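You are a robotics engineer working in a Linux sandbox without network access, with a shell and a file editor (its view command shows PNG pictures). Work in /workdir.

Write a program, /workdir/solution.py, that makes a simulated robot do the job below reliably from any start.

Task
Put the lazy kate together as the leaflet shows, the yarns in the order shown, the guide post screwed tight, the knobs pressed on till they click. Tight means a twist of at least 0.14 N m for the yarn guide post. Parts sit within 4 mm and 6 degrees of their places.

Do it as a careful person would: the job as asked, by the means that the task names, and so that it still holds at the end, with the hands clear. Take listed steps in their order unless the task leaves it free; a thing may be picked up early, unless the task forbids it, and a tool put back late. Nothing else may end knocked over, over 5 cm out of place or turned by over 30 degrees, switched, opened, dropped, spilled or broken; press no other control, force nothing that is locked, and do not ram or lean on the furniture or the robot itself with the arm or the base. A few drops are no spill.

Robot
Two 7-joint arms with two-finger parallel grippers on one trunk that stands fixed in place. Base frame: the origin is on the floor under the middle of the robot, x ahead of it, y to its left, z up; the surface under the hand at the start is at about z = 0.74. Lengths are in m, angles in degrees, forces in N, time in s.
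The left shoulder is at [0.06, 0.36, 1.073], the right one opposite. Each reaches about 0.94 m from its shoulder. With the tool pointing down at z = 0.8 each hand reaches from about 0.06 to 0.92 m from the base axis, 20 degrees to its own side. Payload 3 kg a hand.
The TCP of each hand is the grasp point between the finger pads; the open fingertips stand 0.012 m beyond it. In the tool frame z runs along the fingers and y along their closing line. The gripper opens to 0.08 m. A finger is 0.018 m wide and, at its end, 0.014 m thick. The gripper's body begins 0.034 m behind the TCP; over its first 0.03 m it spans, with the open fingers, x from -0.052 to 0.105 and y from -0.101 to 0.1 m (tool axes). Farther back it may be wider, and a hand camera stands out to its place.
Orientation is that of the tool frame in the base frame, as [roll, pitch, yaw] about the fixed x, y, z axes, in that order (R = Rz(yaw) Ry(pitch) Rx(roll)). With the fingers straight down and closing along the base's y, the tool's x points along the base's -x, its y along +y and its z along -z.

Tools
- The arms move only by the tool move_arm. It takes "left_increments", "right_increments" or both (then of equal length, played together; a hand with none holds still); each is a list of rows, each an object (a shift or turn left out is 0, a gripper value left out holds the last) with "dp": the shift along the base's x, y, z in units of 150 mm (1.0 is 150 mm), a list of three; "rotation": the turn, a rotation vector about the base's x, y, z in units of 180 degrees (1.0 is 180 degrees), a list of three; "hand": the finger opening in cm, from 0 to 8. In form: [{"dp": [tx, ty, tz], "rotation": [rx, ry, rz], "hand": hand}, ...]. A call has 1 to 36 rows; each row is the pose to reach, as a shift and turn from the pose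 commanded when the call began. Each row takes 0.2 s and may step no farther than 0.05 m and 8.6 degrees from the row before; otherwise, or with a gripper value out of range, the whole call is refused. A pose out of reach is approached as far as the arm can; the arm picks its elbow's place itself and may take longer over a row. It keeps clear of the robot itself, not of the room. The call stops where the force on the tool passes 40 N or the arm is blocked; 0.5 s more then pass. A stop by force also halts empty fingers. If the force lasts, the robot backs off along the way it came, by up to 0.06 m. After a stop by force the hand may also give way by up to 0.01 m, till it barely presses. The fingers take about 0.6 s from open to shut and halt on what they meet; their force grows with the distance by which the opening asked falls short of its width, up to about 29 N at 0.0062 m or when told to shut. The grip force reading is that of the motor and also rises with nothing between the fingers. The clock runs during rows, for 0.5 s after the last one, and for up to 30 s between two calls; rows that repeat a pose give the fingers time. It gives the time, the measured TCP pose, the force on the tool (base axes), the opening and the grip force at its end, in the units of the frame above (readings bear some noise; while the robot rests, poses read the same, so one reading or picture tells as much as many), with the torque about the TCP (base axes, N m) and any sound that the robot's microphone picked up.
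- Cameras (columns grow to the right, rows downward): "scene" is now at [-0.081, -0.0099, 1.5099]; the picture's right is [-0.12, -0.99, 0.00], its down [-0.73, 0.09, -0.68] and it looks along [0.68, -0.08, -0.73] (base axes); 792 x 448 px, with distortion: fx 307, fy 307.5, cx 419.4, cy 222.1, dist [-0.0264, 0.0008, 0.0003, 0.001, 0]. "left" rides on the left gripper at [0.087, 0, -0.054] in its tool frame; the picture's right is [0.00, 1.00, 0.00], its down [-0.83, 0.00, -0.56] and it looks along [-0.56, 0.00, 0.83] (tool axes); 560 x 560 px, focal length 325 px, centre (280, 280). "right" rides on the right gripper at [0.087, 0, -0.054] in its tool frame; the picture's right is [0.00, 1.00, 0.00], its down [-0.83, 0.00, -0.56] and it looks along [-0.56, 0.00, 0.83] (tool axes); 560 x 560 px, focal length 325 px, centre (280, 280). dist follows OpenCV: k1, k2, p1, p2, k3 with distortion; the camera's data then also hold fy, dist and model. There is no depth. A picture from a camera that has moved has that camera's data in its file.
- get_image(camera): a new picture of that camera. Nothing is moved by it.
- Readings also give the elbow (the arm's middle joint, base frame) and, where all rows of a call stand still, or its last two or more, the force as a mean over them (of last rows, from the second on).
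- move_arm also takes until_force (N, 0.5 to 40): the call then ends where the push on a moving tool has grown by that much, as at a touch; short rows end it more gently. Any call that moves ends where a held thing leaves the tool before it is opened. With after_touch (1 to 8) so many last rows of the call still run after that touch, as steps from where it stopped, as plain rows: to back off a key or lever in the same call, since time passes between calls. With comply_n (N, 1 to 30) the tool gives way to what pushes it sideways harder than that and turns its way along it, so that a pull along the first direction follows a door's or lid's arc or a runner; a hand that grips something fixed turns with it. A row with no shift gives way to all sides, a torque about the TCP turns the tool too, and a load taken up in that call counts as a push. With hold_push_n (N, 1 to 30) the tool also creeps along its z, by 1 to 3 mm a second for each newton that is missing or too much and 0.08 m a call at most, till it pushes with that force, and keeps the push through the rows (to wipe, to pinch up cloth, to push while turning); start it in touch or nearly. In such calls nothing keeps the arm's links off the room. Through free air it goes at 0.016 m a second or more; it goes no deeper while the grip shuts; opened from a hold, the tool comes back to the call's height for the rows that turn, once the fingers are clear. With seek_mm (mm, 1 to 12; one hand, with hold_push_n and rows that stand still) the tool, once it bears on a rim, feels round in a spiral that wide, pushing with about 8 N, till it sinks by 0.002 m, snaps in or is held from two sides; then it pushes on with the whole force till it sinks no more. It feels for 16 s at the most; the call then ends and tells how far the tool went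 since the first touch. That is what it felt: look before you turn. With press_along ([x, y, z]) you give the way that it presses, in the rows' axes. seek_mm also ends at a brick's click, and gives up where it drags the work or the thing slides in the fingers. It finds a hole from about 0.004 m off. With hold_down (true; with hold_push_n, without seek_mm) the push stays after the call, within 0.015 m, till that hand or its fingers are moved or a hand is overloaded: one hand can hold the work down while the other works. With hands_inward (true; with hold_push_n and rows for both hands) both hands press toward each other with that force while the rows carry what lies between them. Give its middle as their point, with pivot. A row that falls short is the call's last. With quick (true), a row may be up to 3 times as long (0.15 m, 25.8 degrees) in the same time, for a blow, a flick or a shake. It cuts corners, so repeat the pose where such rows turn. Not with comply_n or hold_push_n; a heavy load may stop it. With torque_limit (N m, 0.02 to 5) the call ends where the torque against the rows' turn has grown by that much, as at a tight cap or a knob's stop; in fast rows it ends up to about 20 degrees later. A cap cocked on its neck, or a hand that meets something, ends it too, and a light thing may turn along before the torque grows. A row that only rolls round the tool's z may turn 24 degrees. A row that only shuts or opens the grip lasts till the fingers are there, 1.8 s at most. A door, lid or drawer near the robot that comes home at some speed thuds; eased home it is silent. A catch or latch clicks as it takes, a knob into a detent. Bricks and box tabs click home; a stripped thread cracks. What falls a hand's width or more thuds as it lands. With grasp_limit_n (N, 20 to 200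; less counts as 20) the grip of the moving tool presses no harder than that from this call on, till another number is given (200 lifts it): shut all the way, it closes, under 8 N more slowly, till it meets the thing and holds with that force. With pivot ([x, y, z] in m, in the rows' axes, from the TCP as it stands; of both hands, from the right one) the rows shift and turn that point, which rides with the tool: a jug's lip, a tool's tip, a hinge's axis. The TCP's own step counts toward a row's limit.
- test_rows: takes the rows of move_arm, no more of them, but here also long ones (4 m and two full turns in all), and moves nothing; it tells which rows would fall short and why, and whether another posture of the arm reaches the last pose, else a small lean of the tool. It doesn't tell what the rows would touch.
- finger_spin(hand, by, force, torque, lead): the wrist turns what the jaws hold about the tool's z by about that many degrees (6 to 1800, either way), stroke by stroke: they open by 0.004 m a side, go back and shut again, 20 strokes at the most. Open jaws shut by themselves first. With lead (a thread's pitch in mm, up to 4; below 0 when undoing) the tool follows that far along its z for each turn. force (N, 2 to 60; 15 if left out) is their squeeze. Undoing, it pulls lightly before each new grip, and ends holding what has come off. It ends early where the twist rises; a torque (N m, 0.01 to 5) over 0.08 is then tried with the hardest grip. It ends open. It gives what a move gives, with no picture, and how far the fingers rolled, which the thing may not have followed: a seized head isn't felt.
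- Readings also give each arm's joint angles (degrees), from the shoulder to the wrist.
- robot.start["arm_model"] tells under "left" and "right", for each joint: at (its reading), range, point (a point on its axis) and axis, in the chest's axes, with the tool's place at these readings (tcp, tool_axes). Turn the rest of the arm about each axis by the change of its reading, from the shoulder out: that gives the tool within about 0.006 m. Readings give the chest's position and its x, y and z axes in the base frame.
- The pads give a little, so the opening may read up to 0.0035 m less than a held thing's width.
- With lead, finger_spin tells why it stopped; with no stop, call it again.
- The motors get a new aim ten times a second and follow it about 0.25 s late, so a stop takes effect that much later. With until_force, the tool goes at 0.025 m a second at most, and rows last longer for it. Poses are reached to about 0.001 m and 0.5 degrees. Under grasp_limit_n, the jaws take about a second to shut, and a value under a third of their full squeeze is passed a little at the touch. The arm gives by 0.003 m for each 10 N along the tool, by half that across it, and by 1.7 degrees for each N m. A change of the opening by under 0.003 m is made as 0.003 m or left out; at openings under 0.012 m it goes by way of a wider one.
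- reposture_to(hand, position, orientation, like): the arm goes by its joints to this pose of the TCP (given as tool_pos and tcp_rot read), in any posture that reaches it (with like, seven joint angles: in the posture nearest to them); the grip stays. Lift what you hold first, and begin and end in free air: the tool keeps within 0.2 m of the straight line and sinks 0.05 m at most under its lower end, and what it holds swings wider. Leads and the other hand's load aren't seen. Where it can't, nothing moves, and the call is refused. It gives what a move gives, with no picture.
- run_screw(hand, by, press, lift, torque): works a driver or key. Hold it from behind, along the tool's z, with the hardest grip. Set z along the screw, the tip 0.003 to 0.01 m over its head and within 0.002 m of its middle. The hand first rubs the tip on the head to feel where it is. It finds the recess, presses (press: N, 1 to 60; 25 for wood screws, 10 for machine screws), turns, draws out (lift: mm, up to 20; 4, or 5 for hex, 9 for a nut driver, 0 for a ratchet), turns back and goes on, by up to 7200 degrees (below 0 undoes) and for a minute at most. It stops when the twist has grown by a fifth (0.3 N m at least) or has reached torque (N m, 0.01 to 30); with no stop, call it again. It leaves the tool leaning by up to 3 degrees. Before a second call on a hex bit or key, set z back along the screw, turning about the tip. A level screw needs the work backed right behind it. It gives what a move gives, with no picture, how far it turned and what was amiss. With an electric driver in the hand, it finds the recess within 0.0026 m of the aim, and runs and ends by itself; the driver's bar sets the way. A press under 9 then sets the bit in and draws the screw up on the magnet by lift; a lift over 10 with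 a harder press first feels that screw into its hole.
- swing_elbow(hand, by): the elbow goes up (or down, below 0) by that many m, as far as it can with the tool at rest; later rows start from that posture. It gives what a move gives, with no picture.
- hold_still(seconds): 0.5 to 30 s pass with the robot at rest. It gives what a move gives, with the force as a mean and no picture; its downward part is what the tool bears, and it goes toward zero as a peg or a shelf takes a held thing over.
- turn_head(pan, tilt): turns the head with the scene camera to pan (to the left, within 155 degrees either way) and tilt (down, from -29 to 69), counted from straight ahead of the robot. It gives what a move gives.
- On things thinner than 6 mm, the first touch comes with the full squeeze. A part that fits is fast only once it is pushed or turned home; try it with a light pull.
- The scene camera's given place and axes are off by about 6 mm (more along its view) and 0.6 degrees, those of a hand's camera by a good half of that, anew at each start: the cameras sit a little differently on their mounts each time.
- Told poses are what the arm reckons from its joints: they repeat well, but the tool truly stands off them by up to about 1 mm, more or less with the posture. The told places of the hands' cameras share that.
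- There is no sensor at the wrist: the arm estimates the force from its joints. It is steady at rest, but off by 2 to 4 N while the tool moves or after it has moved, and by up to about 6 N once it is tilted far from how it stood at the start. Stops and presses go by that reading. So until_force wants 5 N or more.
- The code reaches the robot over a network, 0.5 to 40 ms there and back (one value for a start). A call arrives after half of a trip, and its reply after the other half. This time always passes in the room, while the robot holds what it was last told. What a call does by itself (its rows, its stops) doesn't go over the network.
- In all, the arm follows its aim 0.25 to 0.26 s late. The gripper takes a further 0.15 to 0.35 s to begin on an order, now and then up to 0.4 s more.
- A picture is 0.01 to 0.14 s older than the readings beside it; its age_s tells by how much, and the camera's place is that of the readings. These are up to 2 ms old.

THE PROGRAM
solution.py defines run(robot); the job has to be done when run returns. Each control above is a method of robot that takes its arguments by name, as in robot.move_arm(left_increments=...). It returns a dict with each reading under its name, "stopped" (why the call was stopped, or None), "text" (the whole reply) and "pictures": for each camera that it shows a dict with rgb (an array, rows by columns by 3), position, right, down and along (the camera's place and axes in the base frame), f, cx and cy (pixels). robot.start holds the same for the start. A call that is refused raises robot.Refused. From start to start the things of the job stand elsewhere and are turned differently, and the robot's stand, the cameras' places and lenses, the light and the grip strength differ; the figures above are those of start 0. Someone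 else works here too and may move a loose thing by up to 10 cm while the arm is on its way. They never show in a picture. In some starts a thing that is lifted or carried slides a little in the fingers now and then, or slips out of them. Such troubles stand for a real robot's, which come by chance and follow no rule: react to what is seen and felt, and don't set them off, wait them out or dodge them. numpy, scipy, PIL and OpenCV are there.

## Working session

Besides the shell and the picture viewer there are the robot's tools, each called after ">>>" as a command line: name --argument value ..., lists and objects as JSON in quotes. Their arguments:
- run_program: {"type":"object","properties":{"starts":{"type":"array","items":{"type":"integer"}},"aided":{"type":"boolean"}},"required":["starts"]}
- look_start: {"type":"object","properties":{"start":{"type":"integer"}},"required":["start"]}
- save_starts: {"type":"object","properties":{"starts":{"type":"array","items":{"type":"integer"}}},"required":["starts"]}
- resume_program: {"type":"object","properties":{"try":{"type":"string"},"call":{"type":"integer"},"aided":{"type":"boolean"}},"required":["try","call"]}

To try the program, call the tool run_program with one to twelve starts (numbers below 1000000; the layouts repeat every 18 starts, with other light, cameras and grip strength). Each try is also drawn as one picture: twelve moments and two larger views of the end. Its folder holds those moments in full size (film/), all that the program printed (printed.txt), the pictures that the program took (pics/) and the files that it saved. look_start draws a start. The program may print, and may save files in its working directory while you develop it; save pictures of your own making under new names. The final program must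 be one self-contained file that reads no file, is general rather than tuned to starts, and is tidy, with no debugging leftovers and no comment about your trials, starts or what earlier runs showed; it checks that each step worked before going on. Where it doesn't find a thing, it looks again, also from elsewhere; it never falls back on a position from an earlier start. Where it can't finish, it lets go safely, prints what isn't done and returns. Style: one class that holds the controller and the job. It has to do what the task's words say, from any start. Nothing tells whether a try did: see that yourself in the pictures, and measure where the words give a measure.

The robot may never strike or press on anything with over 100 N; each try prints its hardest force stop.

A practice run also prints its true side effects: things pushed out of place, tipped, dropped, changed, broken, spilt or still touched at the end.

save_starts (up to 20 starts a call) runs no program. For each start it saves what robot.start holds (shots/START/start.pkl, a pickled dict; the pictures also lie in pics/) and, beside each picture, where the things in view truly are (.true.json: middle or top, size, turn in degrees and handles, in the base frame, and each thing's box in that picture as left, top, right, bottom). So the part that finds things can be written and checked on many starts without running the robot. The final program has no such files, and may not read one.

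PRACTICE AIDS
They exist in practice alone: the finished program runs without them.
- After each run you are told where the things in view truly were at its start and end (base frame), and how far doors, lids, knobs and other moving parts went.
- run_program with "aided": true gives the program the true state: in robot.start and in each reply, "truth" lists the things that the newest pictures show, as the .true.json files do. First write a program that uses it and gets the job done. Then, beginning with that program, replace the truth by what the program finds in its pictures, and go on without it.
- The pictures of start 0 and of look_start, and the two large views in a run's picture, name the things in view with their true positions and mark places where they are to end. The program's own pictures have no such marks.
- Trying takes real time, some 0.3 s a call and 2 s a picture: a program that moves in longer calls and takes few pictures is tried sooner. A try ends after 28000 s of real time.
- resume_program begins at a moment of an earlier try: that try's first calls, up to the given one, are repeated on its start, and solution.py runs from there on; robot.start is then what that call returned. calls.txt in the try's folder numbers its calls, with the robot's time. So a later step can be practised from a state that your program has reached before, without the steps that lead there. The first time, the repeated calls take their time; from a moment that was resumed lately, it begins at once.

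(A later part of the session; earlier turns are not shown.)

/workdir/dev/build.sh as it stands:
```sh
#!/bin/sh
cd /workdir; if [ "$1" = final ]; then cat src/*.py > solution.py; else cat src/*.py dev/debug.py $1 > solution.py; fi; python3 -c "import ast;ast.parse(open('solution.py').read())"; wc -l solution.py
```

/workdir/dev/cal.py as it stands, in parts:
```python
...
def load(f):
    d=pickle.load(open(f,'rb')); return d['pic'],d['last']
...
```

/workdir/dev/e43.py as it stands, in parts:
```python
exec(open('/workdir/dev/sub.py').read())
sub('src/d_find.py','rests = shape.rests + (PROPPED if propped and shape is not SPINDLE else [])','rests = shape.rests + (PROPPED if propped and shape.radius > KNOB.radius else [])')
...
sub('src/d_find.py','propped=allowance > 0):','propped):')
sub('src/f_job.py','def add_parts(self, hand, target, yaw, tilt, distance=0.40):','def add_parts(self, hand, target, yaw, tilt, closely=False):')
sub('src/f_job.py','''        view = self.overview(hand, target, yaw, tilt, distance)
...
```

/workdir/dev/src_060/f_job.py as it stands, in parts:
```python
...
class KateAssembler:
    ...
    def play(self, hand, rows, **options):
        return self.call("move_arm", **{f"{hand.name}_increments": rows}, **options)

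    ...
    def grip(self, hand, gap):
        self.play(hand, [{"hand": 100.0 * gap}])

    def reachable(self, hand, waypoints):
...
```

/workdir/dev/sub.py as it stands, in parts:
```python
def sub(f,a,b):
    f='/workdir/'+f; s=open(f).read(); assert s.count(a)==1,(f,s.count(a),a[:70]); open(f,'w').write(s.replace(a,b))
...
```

View /workdir/dev/m1039.png

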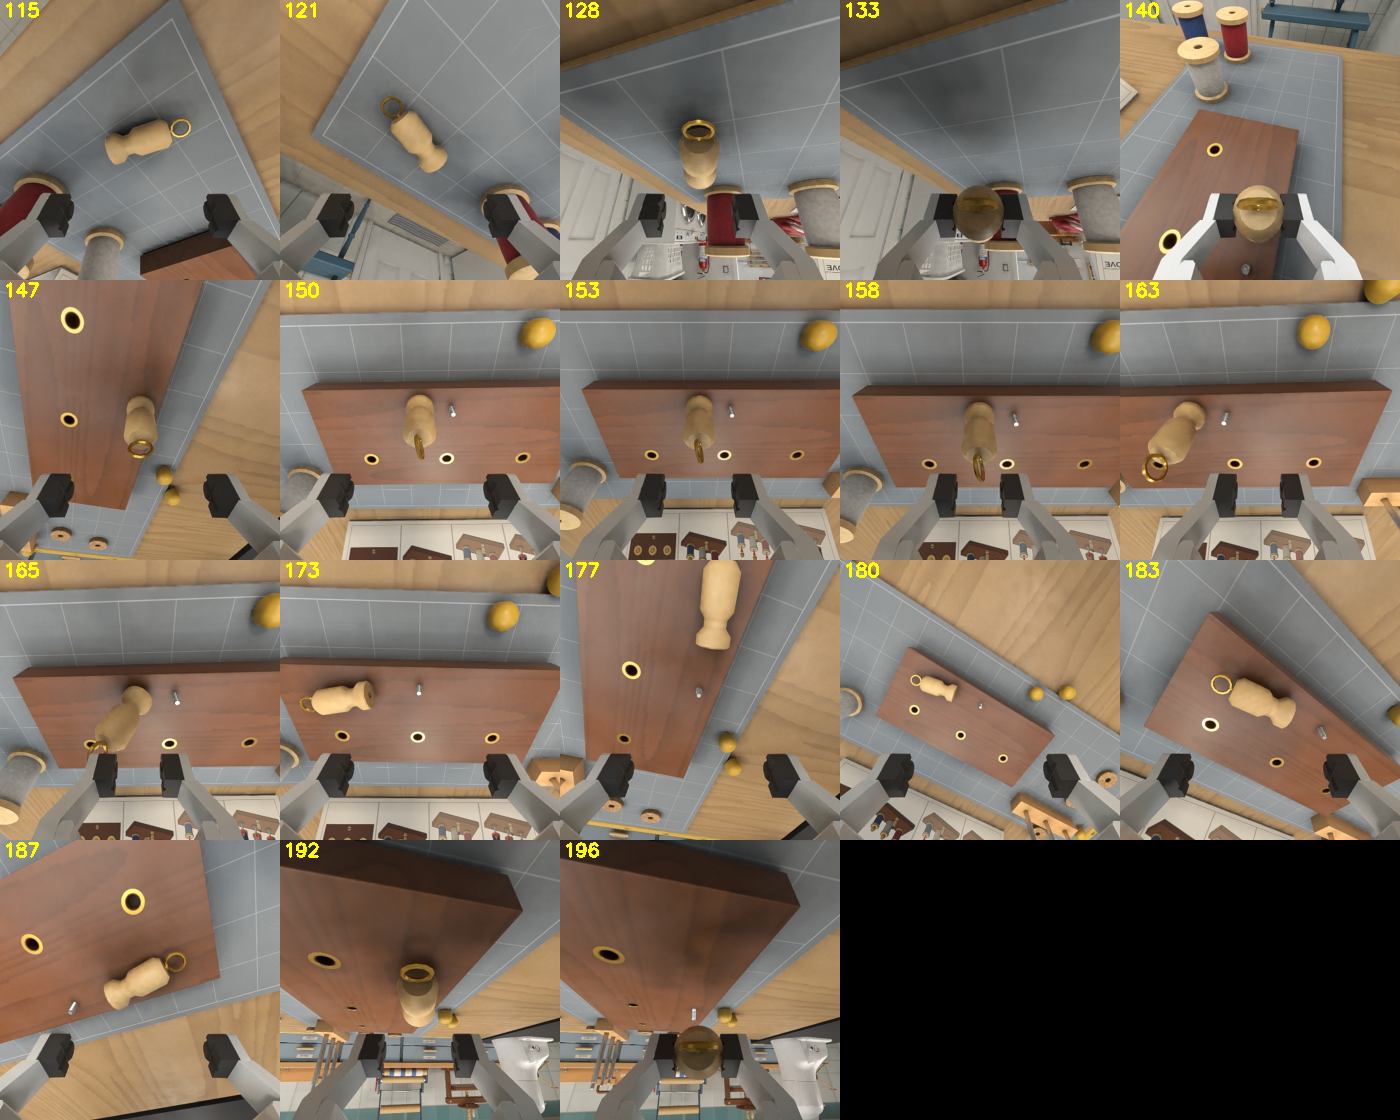

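```bash
cd /workdir && cat > solution.py <<'EOF'
def run(robot):
    s=robot.start
    print({k:v for k,v in s.items() if k.startswith('right') or k in('stopped','clock')})
    print(s['text'][:700])
    robot.get_image(camera='right')
EOF
```

```text
(no output)
```

>>> resume_program --try "060_start1039" --call 132

```text
start 1039: the program ran to its end; ended at 219 s after 1 calls; force stops 1, the hardest at 40 N; side effects: kate guide is still touched; picture: runs/061_start1039/film.png
truly, at the start (base frame, m): steel spindle middle [0.685, 0.145, 0.814], turned -90.0 degrees; cork brake pad middle [0.742, 0.229, 0.752], turned 156.0 degrees; red yarn bobbin middle [0.658, -0.403, 0.788], turned 61.0 degrees; steel spindle middle [0.685, 0.2, 0.814], turned -90.0 degrees; cork brake pad middle [0.533, 0.261, 0.752], turned 88.0 degrees; white yarn bobbin middle [0.531, -0.334, 0.788], turned 64.0 degrees; steel spindle middle [0.685, 0.255, 0.814], turned -90.0 degrees; cork brake pad middle [0.614, 0.238, 0.752], turned 149.0 degrees; blue yarn bobbin middle [0.748, -0.409, 0.788], turned 145.0 degrees; end knob middle [0.46, 0.009, 0.759], turned -13.0 degrees; end knob middle [0.427, 0.06, 0.755], turned 22.0 degrees; end knob middle [0.683, 0.311, 0.759], turned -97.0 degrees; yarn guide post middle [0.51, -0.397, 0.761], turned -105.0 degrees; kate base middle [0.575, -0.07, 0.77], turned -90.0 degrees; grey work board middle [0.595, -0.07, 0.757], turned -90.0 degrees; lazy kate leaflet middle [0.891, -0.043, 0.873], turned -90.0 degrees
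truly, at the end (base frame, m): steel spindle middle [0.685, 0.145, 0.814], turned -90.0 degrees; cork brake pad middle [0.742, 0.229, 0.752], turned 157.0 degrees; red yarn bobbin middle [0.658, -0.403, 0.788], turned 61.0 degrees; steel spindle middle [0.685, 0.2, 0.814], turned -90.0 degrees; cork brake pad middle [0.533, 0.261, 0.752], turned 89.0 degrees; white yarn bobbin middle [0.663, -0.285, 0.788], turned 34.0 degrees; steel spindle middle [0.685, 0.255, 0.814], turned -90.0 degrees; cork brake pad middle [0.614, 0.238, 0.752], turned 150.0 degrees; blue yarn bobbin middle [0.748, -0.409, 0.788], turned 145.0 degrees; end knob middle [0.46, 0.009, 0.759], turned -13.0 degrees; end knob middle [0.427, 0.06, 0.755], turned 22.0 degrees; end knob middle [0.683, 0.311, 0.759], turned -97.0 degrees; yarn guide post middle [0.525, -0.103, 0.816], turned 18.0 degrees; kate base middle [0.575, -0.07, 0.77], turned -90.0 degrees; grey work board middle [0.595, -0.07, 0.757], turned -90.0 degrees; lazy kate leaflet middle [0.891, -0.043, 0.873], turned -90.0 degrees
{'stopped': 'stopped in row 1 (right hand): the force on the tool passed its limit at 40 N (the readings are from after the stop); the commanded pose is now the measured one', 'clock': 219.3, 'right_tool_pos': [0.5249, -0.1034, 0.822], 'right_tcp_rot': [179.9, 0.0, -180.0], 'right_ft_force': [-0.9, 0.6, 1.0], 'right_mean force': [0.28, -0.02, 2.25], 'right_ft_torque': [-0.06, -0.32, 0.42], 'right_finger_gap': 0.026, 'right_gripper_force': 37.7, 'right_joint angles': [38.5, 22.5, -8.9, 130.9, 7.7, 26.9, 23.4], 'right_elbow': [0.2221, -0.248, 1.3341], "right joints allow a turn about the tool's z of": [130.0, -280.0]}
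clock: 219.3
left_tool_pos: [0.4006, 0.4593, 1.0495]
left_tcp_rot: [179.9, -0.4, 179.9]
left_ft_force: [-0.7, -1.0, -0.1]
left_mean force: [-0.18, -0.45, 0.43]
left_ft_torque: [0.1, 0.03, 0.03]
left_finger_gap: 0.08
left_gripper_force: 0.0
left_joint angles: [-4.9, -33.8, -10.8, 153.9, -7.2, 60.0, -10.4]
left_elbow: [-0.0488, 0.3659, 1.3811]
right_tool_pos: [0.5249, -0.1034, 0.822]
right_tcp_rot: [179.9, 0.0, -180.0]
right_ft_force: [-0.9, 0.6, 1.0]
right_mean force: [0.28, -0.02, 2.25]
right_ft_torque: [-0.06, -0.32, 0.42]
right_finger_gap: 0.026
right_gripper_force: 37.7
right_joint angles: [38.5, 22.5, -8.9, 130.9, 7.7, 26.9, 23.4]
right_elbow: [0.2221, -0.248, 1.3341]
right joints allow
```

```bash
cd /workdir && cat > solution.py <<'EOF'
def run(robot):
    def p(t,s): print(t,s['stopped'] and s['stopped'][:60],s['clock'],s['right_tool_pos'],s['right_tcp_rot'],s['right_ft_force'],s['right_ft_torque'],s['right_finger_gap'],s['right_gripper_force'])
    p('start',robot.start)
    robot.get_image(camera='right')
    for g in (3.6,3.3,3.0,2.7,2.4,2.0,0):
        p(g,robot.move_arm(right_increments=[{'hand':g}]))
    robot.get_image(camera='right')
    for k in range(3):
        p(4,robot.move_arm(right_increments=[{'hand':4}]))
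        p(0,robot.move_arm(right_increments=[{'hand':0}]))
    p('hold',robot.move_arm(right_increments=[{}]*3))
    p('up',robot.move_arm(right_increments=[{'dp':[0,0,.1]}]*2))
    robot.get_image(camera='right')
EOF
```

```text
(no output)
```

>>> resume_program --try "060_start1039" --call 131

```text
start 1039: the program ran to its end; ended at 235 s after 18 calls; force stops 1, the hardest at 40 N; side effects: kate guide is still touched; picture: runs/062_start1039/film.png
truly, at the start (base frame, m): steel spindle middle [0.685, 0.145, 0.814], turned -90.0 degrees; cork brake pad middle [0.742, 0.229, 0.752], turned 156.0 degrees; red yarn bobbin middle [0.658, -0.403, 0.788], turned 61.0 degrees; steel spindle middle [0.685, 0.2, 0.814], turned -90.0 degrees; cork brake pad middle [0.533, 0.261, 0.752], turned 88.0 degrees; white yarn bobbin middle [0.531, -0.334, 0.788], turned 64.0 degrees; steel spindle middle [0.685, 0.255, 0.814], turned -90.0 degrees; cork brake pad middle [0.614, 0.238, 0.752], turned 149.0 degrees; blue yarn bobbin middle [0.748, -0.409, 0.788], turned 145.0 degrees; end knob middle [0.46, 0.009, 0.759], turned -13.0 degrees; end knob middle [0.427, 0.06, 0.755], turned 22.0 degrees; end knob middle [0.683, 0.311, 0.759], turned -97.0 degrees; yarn guide post middle [0.51, -0.397, 0.761], turned -105.0 degrees; kate base middle [0.575, -0.07, 0.77], turned -90.0 degrees; grey work board middle [0.595, -0.07, 0.757], turned -90.0 degrees; lazy kate leaflet middle [0.891, -0.043, 0.873], turned -90.0 degrees
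truly, at the end (base frame, m): steel spindle middle [0.685, 0.145, 0.814], turned -90.0 degrees; cork brake pad middle [0.742, 0.229, 0.752], turned 157.0 degrees; red yarn bobbin middle [0.658, -0.403, 0.788], turned 61.0 degrees; steel spindle middle [0.685, 0.2, 0.814], turned -90.0 degrees; cork brake pad middle [0.533, 0.261, 0.752], turned 89.0 degrees; white yarn bobbin middle [0.663, -0.285, 0.788], turned 34.0 degrees; steel spindle middle [0.685, 0.255, 0.814], turned -90.0 degrees; cork brake pad middle [0.614, 0.238, 0.752], turned 150.0 degrees; blue yarn bobbin middle [0.748, -0.409, 0.788], turned 145.0 degrees; end knob middle [0.46, 0.009, 0.759], turned -13.0 degrees; end knob middle [0.427, 0.06, 0.755], turned 22.0 degrees; end knob middle [0.683, 0.311, 0.759], turned -97.0 degrees; yarn guide post middle [0.525, -0.104, 0.83], turned 18.0 degrees; kate base middle [0.575, -0.07, 0.77], turned -90.0 degrees; grey work board middle [0.595, -0.07, 0.757], turned -90.0 degrees; lazy kate leaflet middle [0.891, -0.043, 0.873], turned -90.0 degrees
start None 218.4 [0.5252, -0.1034, 0.8223] [179.8, 0.0, -180.0] [0.6, 0.6, 0.0] [-0.07, -0.12, 0.45] 0.04 0.0
3.6 None 219.6 [0.5252, -0.1033, 0.8219] [179.8, 0.0, -180.0] [0.0, 0.5, 0.3] [-0.13, -0.24, 0.48] 0.036 0.0
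3.3 None 220.8 [0.5252, -0.1033, 0.8219] [179.8, 0.0, -180.0] [0.0, 0.5, 0.3] [-0.12, -0.25, 0.49] 0.0329 0.0
3.0 None 222.1 [0.5252, -0.1033, 0.8219] [179.8, 0.0, -180.0] [-0.2, 0.5, 0.2] [-0.11, -0.28, 0.48] 0.0298 0.0
2.7 None 223.3 [0.5252, -0.1033, 0.8219] [179.8, 0.0, -180.0] [-0.1, 0.7, 0.4] [-0.12, -0.26, 0.47] 0.027 0.0
2.4 stopped in row 1 (right hand): the force on the tool passed  224.1 [0.5252, -0.1033, 0.8227] [179.9, 0.0, -180.0] [-0.2, 1.9, 1.8] [-0.29, -0.18, 0.44] 0.026 7.8
2.0 None 225.7 [0.5253, -0.1033, 0.8227] [179.9, 0.0, 179.9] [-0.4, 1.4, 3.2] [-0.31, -0.22, 0.42] 0.026 21.8
0 None 226.9 [0.5253, -0.1033, 0.8227] [180.0, 0.1, 179.9] [-0.3, 1.4, 3.3] [-0.31, -0.18, 0.45] 0.0257 36.7
4 None 228.1 [0.5251, -0.1035, 0.8223] [180.0, 0.0, 179.9] [0.8, 1.6, -0.5] [-0.2, -0.14, 0.41] 0.0397 0.0
0 None 229.2 [0.5251, -0.1035, 0.8223] [180.0, 0.0, 179.9] [0.6, 1.7, -0.3] [-0.2, -0.16, 0.43] 0.026 37.3
4 None 230.1 [0.5251, -0.1035, 0.8223] [180.0, 0.0, 179.9] [0.8, 1.6, -0.4] [-0.2, -0.14, 0.42] 0.04 0.0
0 None 231.0 [0.5251, -0.1035, 0.8222] [180.0, 0.0, 179.9] [0.8, 1.7, -0.4] [-0.21, -0.14, 0.42] 0.026 37.5
4 None 232.1 [0.5251, -0.1035, 0.8222] [180.0, 0.0, 179.9] [0.6, 1.7, -0.5] [-0.19, -0.16, 0.42] 0.04 0.0
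0 None 233.2 [0.5251, -0.1035, 0.8222] [180.0, 0.0, 179.9] [0.6, 1.8, -0.4] [-0.2, -0.17, 0.4] 0.026 37.1
hold None 234.3 [0.5251, -0.1035, 0.8222] [180.0, 0.0, 179.9] [0.6, 1.7, -0.5] [-0.23, -0.19, 0.4] 0.026 36.6
up None 235.3 [0.5248, -0.1034, 0.8369] [180.0, 0.0, 179.9] [-0.2, 0.3, 0.4] [0.04, -0.04, 0.33] 0.026 37.1
```

```bash
cd /workdir; cat > solution.py <<'EOF'
import numpy as np
def run(robot):
    def mv(rows,**k): return robot.move_arm(right_increments=rows,**k)
    out=[]
    def trial(name,dp,**k):
        if dp is not None: mv([{'dp':(np.array(dp)/150).tolist()}]*2)
        s=mv([{'hand':0}],**k)
        out.append(f"{name}:{'STOP' if s['stopped'] else 'ok'} F{s['right_ft_force'][2]} g{s['right_gripper_force']}")
        mv([{'hand':4}])
    trial('limit20',None,grasp_limit_n=20)
    mv([{}],grasp_limit_n=200)
    for d in (.5,-.5,1,-1,2,-2,3,-3): trial(f'y{d}',[0,d,0])
    for d in (1,-1,2,-2): trial(f'x{d}',[d,0,0])
    for d in (.3,-.3,.7,-.7,1.5,-1.5): trial(f'y{d}',[0,d,0])
    print(' | '.join(out))
EOF
```

```text
(no output)
```

>>> resume_program --try "060_start1039" --call 131

```text
start 1039: the program ran to its end; ended at 277 s after 57 calls; force stops 1, the hardest at 40 N; side effects: none; picture: runs/063_start1039/film.png
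truly, at the start (base frame, m): steel spindle middle [0.685, 0.145, 0.814], turned -90.0 degrees; cork brake pad middle [0.742, 0.229, 0.752], turned 156.0 degrees; red yarn bobbin middle [0.658, -0.403, 0.788], turned 61.0 degrees; steel spindle middle [0.685, 0.2, 0.814], turned -90.0 degrees; cork brake pad middle [0.533, 0.261, 0.752], turned 88.0 degrees; white yarn bobbin middle [0.531, -0.334, 0.788], turned 64.0 degrees; steel spindle middle [0.685, 0.255, 0.814], turned -90.0 degrees; cork brake pad middle [0.614, 0.238, 0.752], turned 149.0 degrees; blue yarn bobbin middle [0.748, -0.409, 0.788], turned 145.0 degrees; end knob middle [0.46, 0.009, 0.759], turned -13.0 degrees; end knob middle [0.427, 0.06, 0.755], turned 22.0 degrees; end knob middle [0.683, 0.311, 0.759], turned -97.0 degrees; yarn guide post middle [0.51, -0.397, 0.761], turned -105.0 degrees; kate base middle [0.575, -0.07, 0.77], turned -90.0 degrees; grey work board middle [0.595, -0.07, 0.757], turned -90.0 degrees; lazy kate leaflet middle [0.891, -0.043, 0.873], turned -90.0 degrees
truly, at the end (base frame, m): steel spindle middle [0.685, 0.145, 0.814], turned -90.0 degrees; cork brake pad middle [0.742, 0.229, 0.752], turned 157.0 degrees; red yarn bobbin middle [0.658, -0.403, 0.788], turned 61.0 degrees; steel spindle middle [0.685, 0.2, 0.814], turned -90.0 degrees; cork brake pad middle [0.533, 0.261, 0.752], turned 89.0 degrees; white yarn bobbin middle [0.663, -0.285, 0.788], turned 34.0 degrees; steel spindle middle [0.685, 0.255, 0.814], turned -90.0 degrees; cork brake pad middle [0.614, 0.238, 0.752], turned 150.0 degrees; blue yarn bobbin middle [0.748, -0.409, 0.788], turned 145.0 degrees; end knob middle [0.46, 0.009, 0.759], turned -13.0 degrees; end knob middle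 [0.427, 0.06, 0.755], turned 22.0 degrees; end knob middle [0.683, 0.311, 0.759], turned -97.0 degrees; yarn guide post middle [0.525, -0.103, 0.815], turned 26.0 degrees; kate base middle [0.575, -0.07, 0.77], turned -90.0 degrees; grey work board middle [0.595, -0.07, 0.757], turned -90.0 degrees; lazy kate leaflet middle [0.891, -0.043, 0.873], turned -90.0 degrees
limit20:ok F-0.2 g18.8 | y0.5:ok F-0.1 g37.0 | y-0.5:ok F-0.2 g36.6 | y1:ok F-0.9 g37.0 | y-1:STOP F3.8 g36.9 | y2:ok F3.0 g37.1 | y-2:ok F2.3 g36.9 | y3:ok F1.3 g36.9 | y-3:ok F2.1 g37.0 | x1:ok F1.3 g37.4 | x-1:ok F1.3 g37.6 | x2:ok F0.3 g36.8 | x-2:ok F1.8 g37.1 | y0.3:ok F1.5 g37.1 | y-0.3:ok F1.2 g36.5 | y0.7:ok F1.3 g36.9 | y-0.7:ok F1.3 g37.0 | y1.5:ok F2.2 g37.5 | y-1.5:ok F2.0 g37.5
```

```bash
cd /workdir && cat > solution.py <<'EOF'
import numpy as np
def run(robot):
    def mv(rows,**k): return robot.move_arm(right_increments=rows,**k)
    rng=np.random.default_rng(1); n={20:[],200:[]}; home=np.array(robot.start['right_tool_pos']); s=robot.start
    for i in range(140):
        lim=(20,200)[i%2]
        goal=home+[0,rng.uniform(-.0012,.0012),0]
        mv([{'dp':((goal-s['right_tool_pos'])/.15).tolist()}]*2)
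        s=mv([{'hand':0}],grasp_limit_n=lim); a=bool(s['stopped'])
        if lim==20: s=mv([{'hand':0}],grasp_limit_n=200); a+=2*bool(s['stopped'])
        n[lim].append(int(a))
        if i<4: print(lim,s['right_gripper_force'],s['right_finger_gap'])
        s=mv([{'hand':4}])
    for k in n: print(k,''.join(map(str,n[k])))
EOF
```

```text
(no output)
```

>>> resume_program --try "060_start1039" --call 131

```text
start 1039: the program ran to its end; ended at 767 s after 490 calls; force stops 1, the hardest at 40 N; side effects: none; picture: runs/064_start1039/film.png
truly, at the start (base frame, m): steel spindle middle [0.685, 0.145, 0.814], turned -90.0 degrees; cork brake pad middle [0.742, 0.229, 0.752], turned 156.0 degrees; red yarn bobbin middle [0.658, -0.403, 0.788], turned 61.0 degrees; steel spindle middle [0.685, 0.2, 0.814], turned -90.0 degrees; cork brake pad middle [0.533, 0.261, 0.752], turned 88.0 degrees; white yarn bobbin middle [0.531, -0.334, 0.788], turned 64.0 degrees; steel spindle middle [0.685, 0.255, 0.814], turned -90.0 degrees; cork brake pad middle [0.614, 0.238, 0.752], turned 149.0 degrees; blue yarn bobbin middle [0.748, -0.409, 0.788], turned 145.0 degrees; end knob middle [0.46, 0.009, 0.759], turned -13.0 degrees; end knob middle [0.427, 0.06, 0.755], turned 22.0 degrees; end knob middle [0.683, 0.311, 0.759], turned -97.0 degrees; yarn guide post middle [0.51, -0.397, 0.761], turned -105.0 degrees; kate base middle [0.575, -0.07, 0.77], turned -90.0 degrees; grey work board middle [0.595, -0.07, 0.757], turned -90.0 degrees; lazy kate leaflet middle [0.891, -0.043, 0.873], turned -90.0 degrees
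truly, at the end (base frame, m): steel spindle middle [0.685, 0.145, 0.814], turned -90.0 degrees; cork brake pad middle [0.742, 0.229, 0.752], turned 156.0 degrees; red yarn bobbin middle [0.658, -0.403, 0.788], turned 61.0 degrees; steel spindle middle [0.685, 0.2, 0.814], turned -90.0 degrees; cork brake pad middle [0.533, 0.261, 0.752], turned 89.0 degrees; white yarn bobbin middle [0.663, -0.285, 0.788], turned 34.0 degrees; steel spindle middle [0.685, 0.255, 0.814], turned -90.0 degrees; cork brake pad middle [0.614, 0.238, 0.752], turned 149.0 degrees; blue yarn bobbin middle [0.748, -0.409, 0.788], turned 145.0 degrees; end knob middle [0.46, 0.009, 0.759], turned -13.0 degrees; end knob middle [0.427, 0.06, 0.755], turned 21.0 degrees; end knob middle [0.683, 0.311, 0.759], turned -97.0 degrees; yarn guide post middle [0.518, -0.104, 0.815], turned 26.0 degrees; kate base middle [0.575, -0.07, 0.77], turned -90.0 degrees; grey work board middle [0.595, -0.07, 0.757], turned -90.0 degrees; lazy kate leaflet middle [0.891, -0.043, 0.873], turned -90.0 degrees
20 36.8 0.026
200 36.7 0.026
20 36.6 0.026
200 37.3 0.026
20 0000000100000000000000000000000000000000000000000000000000000000000000
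200 0000000000000000000000000000000000000000000000000000000000000000000000
```

```bash
cd /workdir && python3 - <<'EOF'
exec(open('dev/sub.py').read())
sub('src/f_job.py', """        self.play(hand, [{"hand": 100.0 * gap}])
""", '''        """Set the fingers' opening. A stop by force halts them, and they are then told again."""
        for _ in range(3):
            if not self.play(hand, [{"hand": 100.0 * gap}])["stopped"]:
                return
''')
EOF
dev/build.sh final
python3 - <<'EOF'
import json,glob,numpy as np,cv2
ims=[];L=[]
for f in sorted(glob.glob('/workdir/runs/060_start1047/pics/*.json'),key=lambda f:int(f.split('/')[-1].split('_')[0])):
    k=int(f.split('/')[-1].split('_')[0])
    if 'scene' in f: continue
    c=json.load(open(f)); r,d,a=(np.array(c[x]) for x in('right','down','along'))
    z=-.56*d+.83*a; x=-.83*d-.56*a; tcp=np.array(c['position'])-.087*x+.054*z
    L.append((k,f,tcp,z))
print(len(L))
print(' | '.join(f"{k}{f[-10:-9] if 'right' in f else 'l'} {np.round(t,2).tolist()}" for k,f,t,z in L[150:200]))
EOF
```

```text
2209 solution.py
306
730l [0.67, 0.13, 1.06] | 735r [0.67, -0.25, 1.06] | 738r [0.67, -0.47, 1.06] | 741r [0.71, -0.53, 1.05] | 745r [0.71, -0.23, 1.05] | 748r [0.46, -0.47, 1.06] | 751r [0.46, -0.22, 1.06] | 754r [0.75, -0.51, 1.03] | 759l [0.71, 0.19, 1.05] | 763l [0.71, -0.11, 1.05] | 766l [0.46, 0.13, 1.06] | 769l [0.46, -0.12, 1.06] | 772l [0.75, 0.17, 1.04] | 776l [0.63, -0.06, 1.06] | 779l [0.67, 0.13, 1.06] | 784r [0.67, -0.25, 1.06] | 787r [0.67, -0.47, 1.06] | 790r [0.71, -0.53, 1.05] | 794r [0.71, -0.23, 1.05] | 797r [0.46, -0.47, 1.06] | 800r [0.46, -0.22, 1.06] | 803r [0.75, -0.51, 1.04] | 808l [0.71, 0.19, 1.05] | 812l [0.71, -0.11, 1.05] | 815l [0.46, 0.13, 1.06] | 818l [0.46, -0.12, 1.06] | 821l [0.75, 0.17, 1.04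] | 824l [0.63, -0.06, 1.05] | 827l [0.67, 0.13, 1.06] | 832l [0.54, 0.26, 0.82] | 837l [0.53, 0.25, 0.82] | 841l [0.51, 0.27, 0.98] | 844l [0.52, 0.24, 0.98] | 848l [0.5, 0.27, 0.82] | 853l [0.49, 0.25, 0.82] | 857l [0.47, 0.27, 0.98] | 861l [0.42, 0.26, 0.82] | 866l [0.41, 0.26, 0.82] | 870l [0.39, 0.27, 0.98] | 873l [0.4, 0.25, 0.98] | 877l [0.38, 0.27, 0.82] | 882l [0.37, 0.25, 0.82] | 888l [0.37, 0.26, 0.82] | 893l [0.35, 0.27, 0.98] | 897l [0.35, 0.26, 0.82] | 902l [0.33, 0.26, 0.82] | 906l [0.32, 0.27, 0.98] | 909l [0.33, 0.25, 0.98] | 912l [0.34, 0.29, 0.98] | 915l [0.63, -0.06, 1.05]
```

View /workdir/runs/060_start1047/film.png

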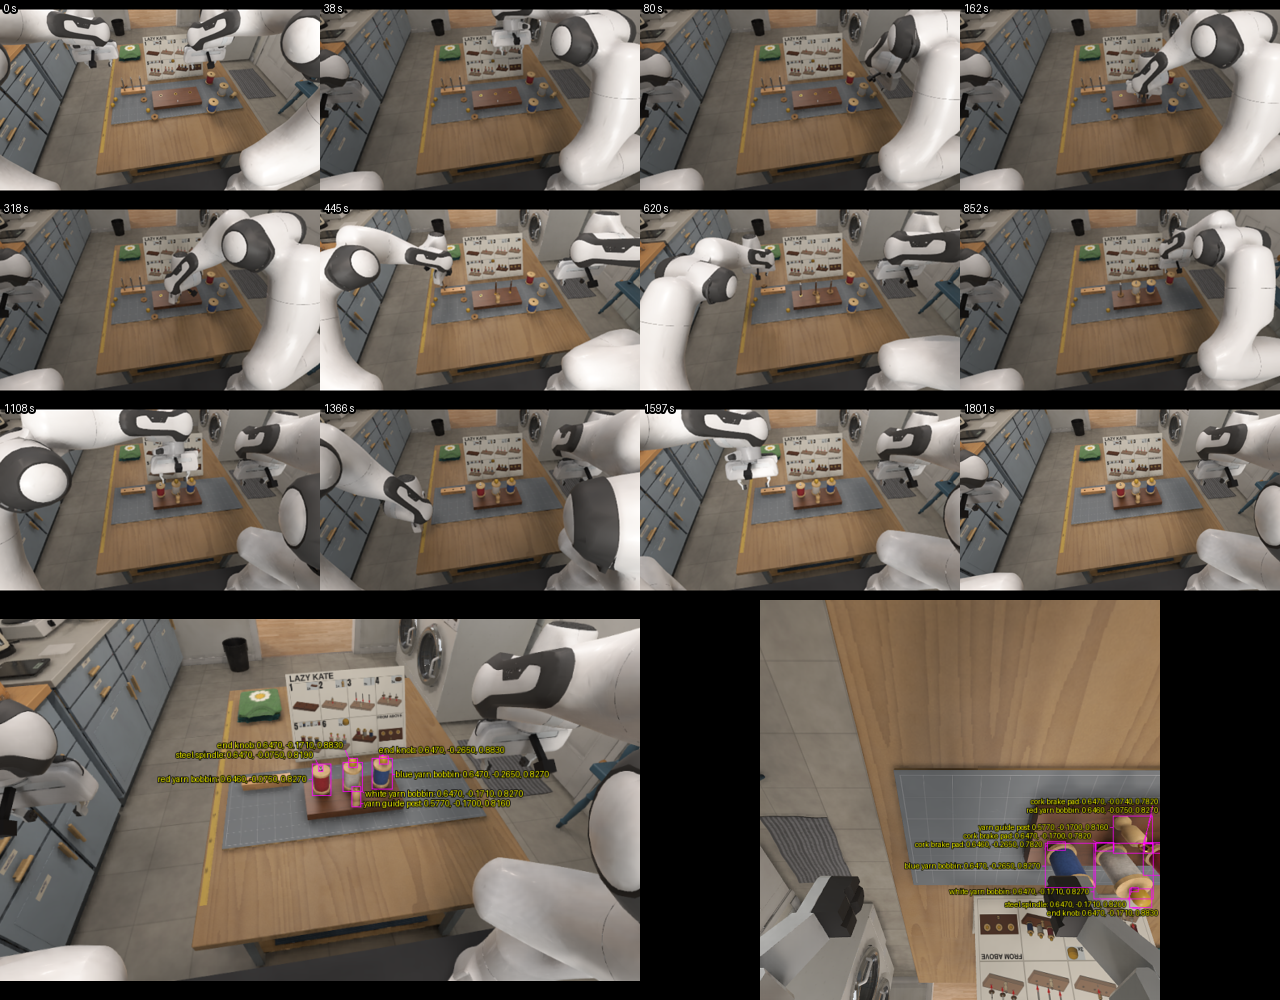

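```bash
cd /workdir && python3 - <<'EOF'
import json,glob,numpy as np,cv2
L=[]
for f in sorted(glob.glob('/workdir/runs/060_start1047/pics/*.json'),key=lambda f:int(f.split('/')[-1].split('_')[0])):
    k=int(f.split('/')[-1].split('_')[0])
    if 'scene' in f: continue
    c=json.load(open(f)); r,d,a=(np.array(c[x]) for x in('right','down','along'))
    z=-.56*d+.83*a; x=-.83*d-.56*a; tcp=np.array(c['position'])-.087*x+.054*z
    L.append((k,f,tcp,z))
S=L[136:151]
print(' | '.join(f"{k}{'r' if 'right' in f else 'l'} {np.round(t,3).tolist()}" for k,f,t,z in S))
ims=[]
for k,f,t,z in S:
    im=cv2.resize(cv2.imread(f[:-5]+'.png'),(280,280)); cv2.putText(im,str(k),(3,16),0,.6,(0,255,255),2); ims.append(im)
cv2.imwrite('dev/m.png',np.vstack([np.hstack(ims[i:i+5]) for i in range(0,15,5)]))
EOF
awk '$2>1040 && $2<1110 {printf "%s %s %s | ", $1,$2,$4}' runs/060_start1047/calls.txt
```

```text
681l [0.671, 0.129, 1.055] | 686r [0.671, -0.251, 1.055] | 689r [0.672, -0.471, 1.056] | 692r [0.716, -0.53, 1.051] | 696r [0.713, -0.232, 1.052] | 699r [0.459, -0.472, 1.056] | 702r [0.459, -0.221, 1.057] | 705r [0.754, -0.511, 1.036] | 710l [0.713, 0.187, 1.051] | 714l [0.712, -0.109, 1.051] | 717l [0.458, 0.128, 1.057] | 721l [0.458, -0.123, 1.056] | 724l [0.752, 0.17, 1.036] | 727l [0.633, -0.064, 1.055] | 730l [0.672, 0.129, 1.056]
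615 1041.2 move_arm | 616 1042.5 move_arm | 617 1043.8 move_arm | 618 1045.2 move_arm | 619 1045.2 test_rows | 620 1048.9 move_arm | 621 1048.9 get_image | 622 1049.4 test_rows | 623 1051.9 move_arm | 624 1051.9 get_image | 625 1052.5 test_rows | 626 1056.8 move_arm | 627 1056.8 get_image | 628 1057.2 test_rows | 629 1060.1 move_arm | 630 1060.2 get_image | 631 1060.5 test_rows | 632 1062.4 move_arm | 633 1062.4 get_image | 634 1062.9 test_rows | 635 1065.8 move_arm | 636 1065.8 test_rows | 637 1068.5 move_arm | 638 1068.5 get_image | 639 1069.0 test_rows | 640 1071.0 move_arm | 641 1071.0 get_image | 642 1071.5 test_rows | 643 1074.4 move_arm | 644 1074.4 get_image | 645 1074.8 test_rows | 646 1079.3 move_arm | 647 1080.3 move_arm | 648 1080.3 get_image | 649 1080.7 test_rows | 650 1083.8 move_arm | 651 1083.9 get_image | 652 1084.3 test_rows | 653 1086.4 move_arm | 654 1086.4 get_image | 655 1086.8 test_rows | 656 1089.8 move_arm | 657 1089.8 get_image | 658 1090.2 test_rows | 659 1092.7 move_arm | 660 1092.8 test_rows | 661 1095.7 move_arm | 662 1095.7 get_image | 663 1096.2 test_rows | 664 1100.8 move_arm | 665 1101.7 move_arm | 666 1101.8 get_image | 667 1102.2 test_rows | 668 1105.4 move_arm | 669 1105.4 get_image | 670 1105.9 test_rows | 671 1108.0 move_arm | 672 1108.0 get_image | 673 1108.4 test_rows | 
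```

View /workdir/dev/m.png

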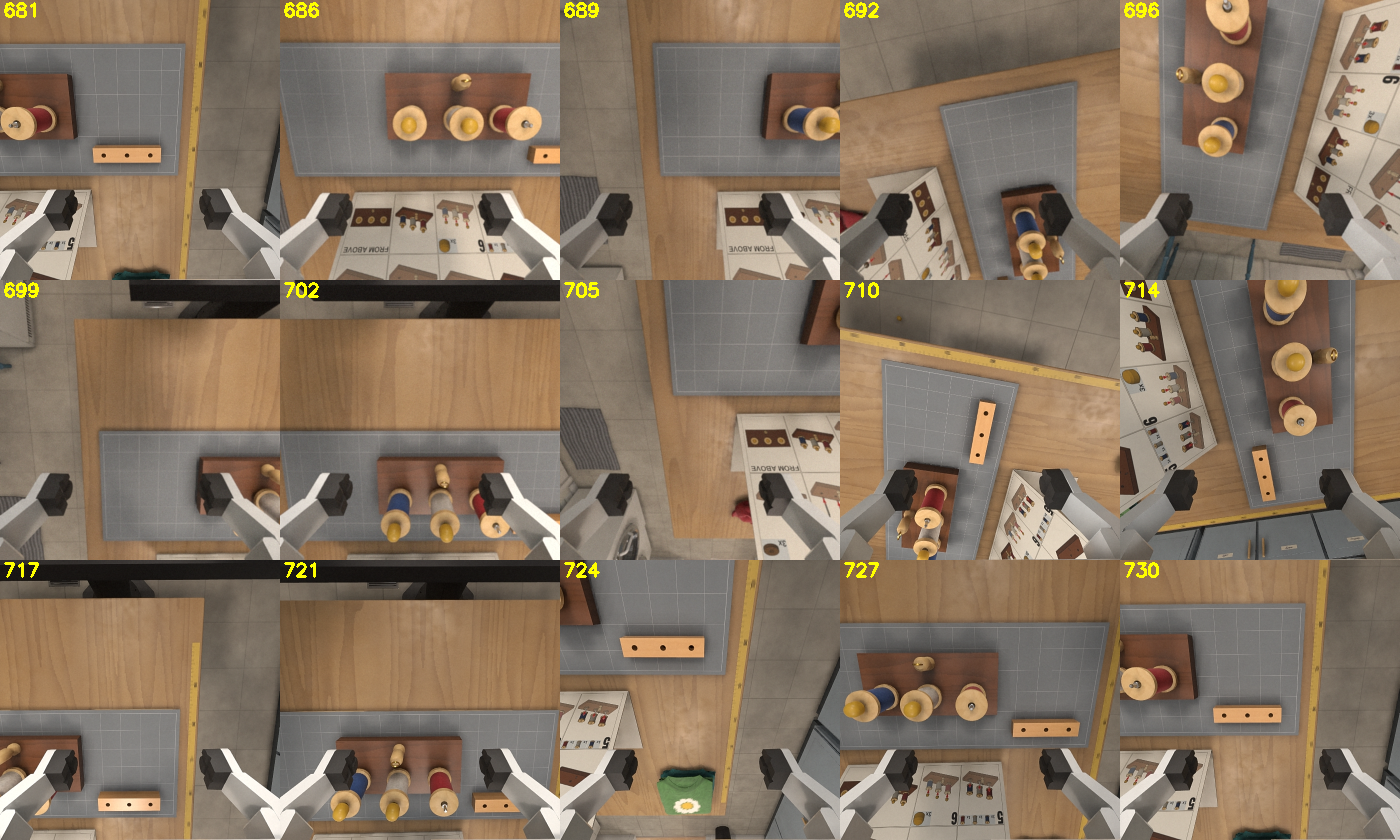

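```bash
cd /workdir && python3 - <<'EOF'
import json,glob,numpy as np,cv2
L=[]
for f in sorted(glob.glob('/workdir/runs/060_start1047/pics/*.json'),key=lambda f:int(f.split('/')[-1].split('_')[0])):
    k=int(f.split('/')[-1].split('_')[0])
    if 'scene' in f: continue
    c=json.load(open(f)); r,d,a=(np.array(c[x]) for x in('right','down','along'))
    z=-.56*d+.83*a; x=-.83*d-.56*a; tcp=np.array(c['position'])-.087*x+.054*z
    L.append((k,f,tcp,z))
S=L[127:137]
print(' | '.join(f"{k}{'r' if 'right' in f else 'l'} {np.round(t,3).tolist()} {np.round(z,2).tolist()}" for k,f,t,z in S))
ims=[]
for k,f,t,z in S:
    im=cv2.resize(cv2.imread(f[:-5]+'.png'),(280,280)); cv2.putText(im,str(k),(3,16),0,.6,(0,255,255),2); ims.append(im)
cv2.imwrite('dev/m.png',np.vstack([np.hstack(ims[i:i+5]) for i in range(0,10,5)]))
EOF
awk '$2>1005 && $2<1050 {printf "%s %s %s | ", $1,$2,$4}' runs/060_start1047/calls.txt
```

```text
639r [0.654, -0.17, 0.954] [-0.07, -0.0, -1.0] | 642r [0.643, -0.163, 0.954] [0.02, -0.06, -1.0] | 649l [0.639, 0.226, 0.828] [-0.07, 0.0, -1.0] | 654l [0.627, 0.216, 0.828] [0.01, 0.07, -1.0] | 659l [0.63, 0.226, 0.796] [0.0, -0.0, -1.0] | 668l [0.609, 0.233, 0.977] [-0.3, 0.07, -0.95] | 672l [0.618, 0.21, 0.977] [-0.17, -0.25, -0.95] | 675l [0.628, 0.248, 0.977] [-0.04, 0.3, -0.95] | 678l [0.633, -0.063, 1.055] [-0.34, -0.0, -0.94] | 681l [0.671, 0.129, 1.055] [-0.34, -0.0, -0.94]
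589 1005.2 move_arm | 590 1005.2 test_rows | 591 1008.1 move_arm | 592 1008.1 get_image | 593 1008.3 test_rows | 594 1011.8 move_arm | 595 1011.8 get_image | 596 1012.0 test_rows | 597 1016.5 move_arm | 598 1017.2 move_arm | 599 1017.3 test_rows | 600 1020.0 move_arm | 601 1021.5 move_arm | 602 1021.5 get_image | 603 1022.5 move_arm | 604 1022.6 test_rows | 605 1026.1 move_arm | 606 1027.6 move_arm | 607 1027.6 get_image | 608 1030.3 move_arm | 609 1030.9 test_rows | 610 1032.4 move_arm | 611 1035.2 move_arm | 612 1035.2 get_image | 613 1037.7 move_arm | 614 1038.8 move_arm | 615 1041.2 move_arm | 616 1042.5 move_arm | 617 1043.8 move_arm | 618 1045.2 move_arm | 619 1045.2 test_rows | 620 1048.9 move_arm | 621 1048.9 get_image | 622 1049.4 test_rows | 
```

View /workdir/dev/m.png

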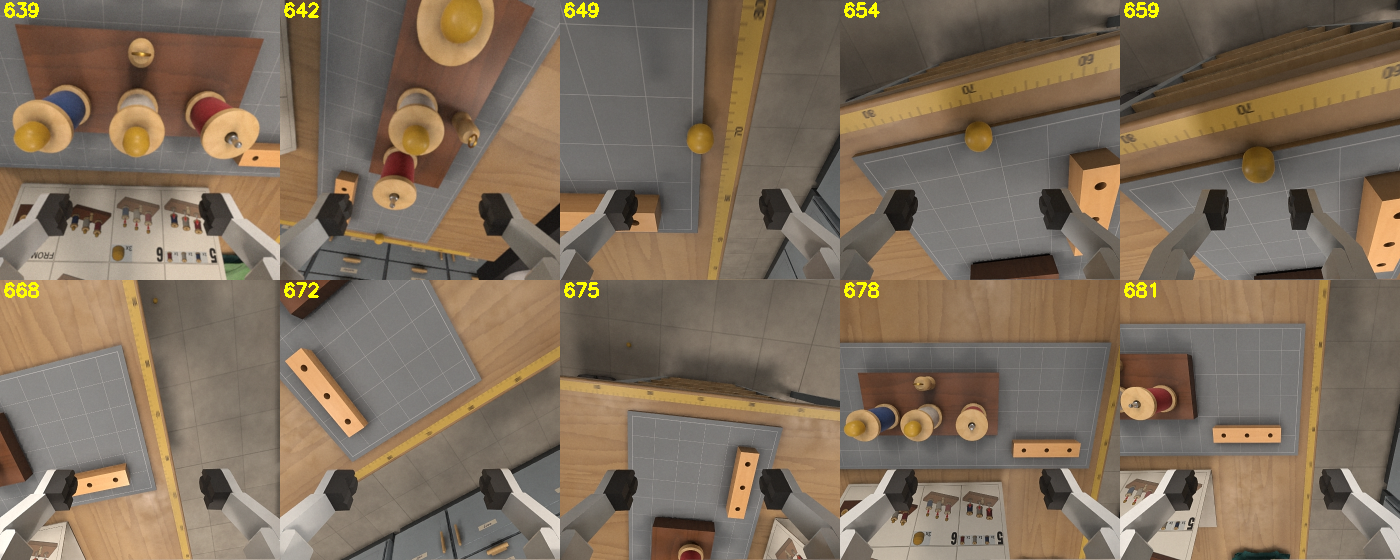

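```bash
cd /workdir && dev/build.sh final && awk 'length>100' solution.py | wc -l && cp solution.py dev/final_e.py && rm -rf dev/src_065 && cp -r src dev/src_065 && diff dev/final_d.py dev/final_e.py
```

```text
2209 solution.py
0
1571c1571,1574
<         self.play(hand, [{"hand": 100.0 * gap}])
---
>         """Set the fingers' opening. A stop by force halts them, and they are then told again."""
>         for _ in range(3):
>             if not self.play(hand, [{"hand": 100.0 * gap}])["stopped"]:
>                 return
```

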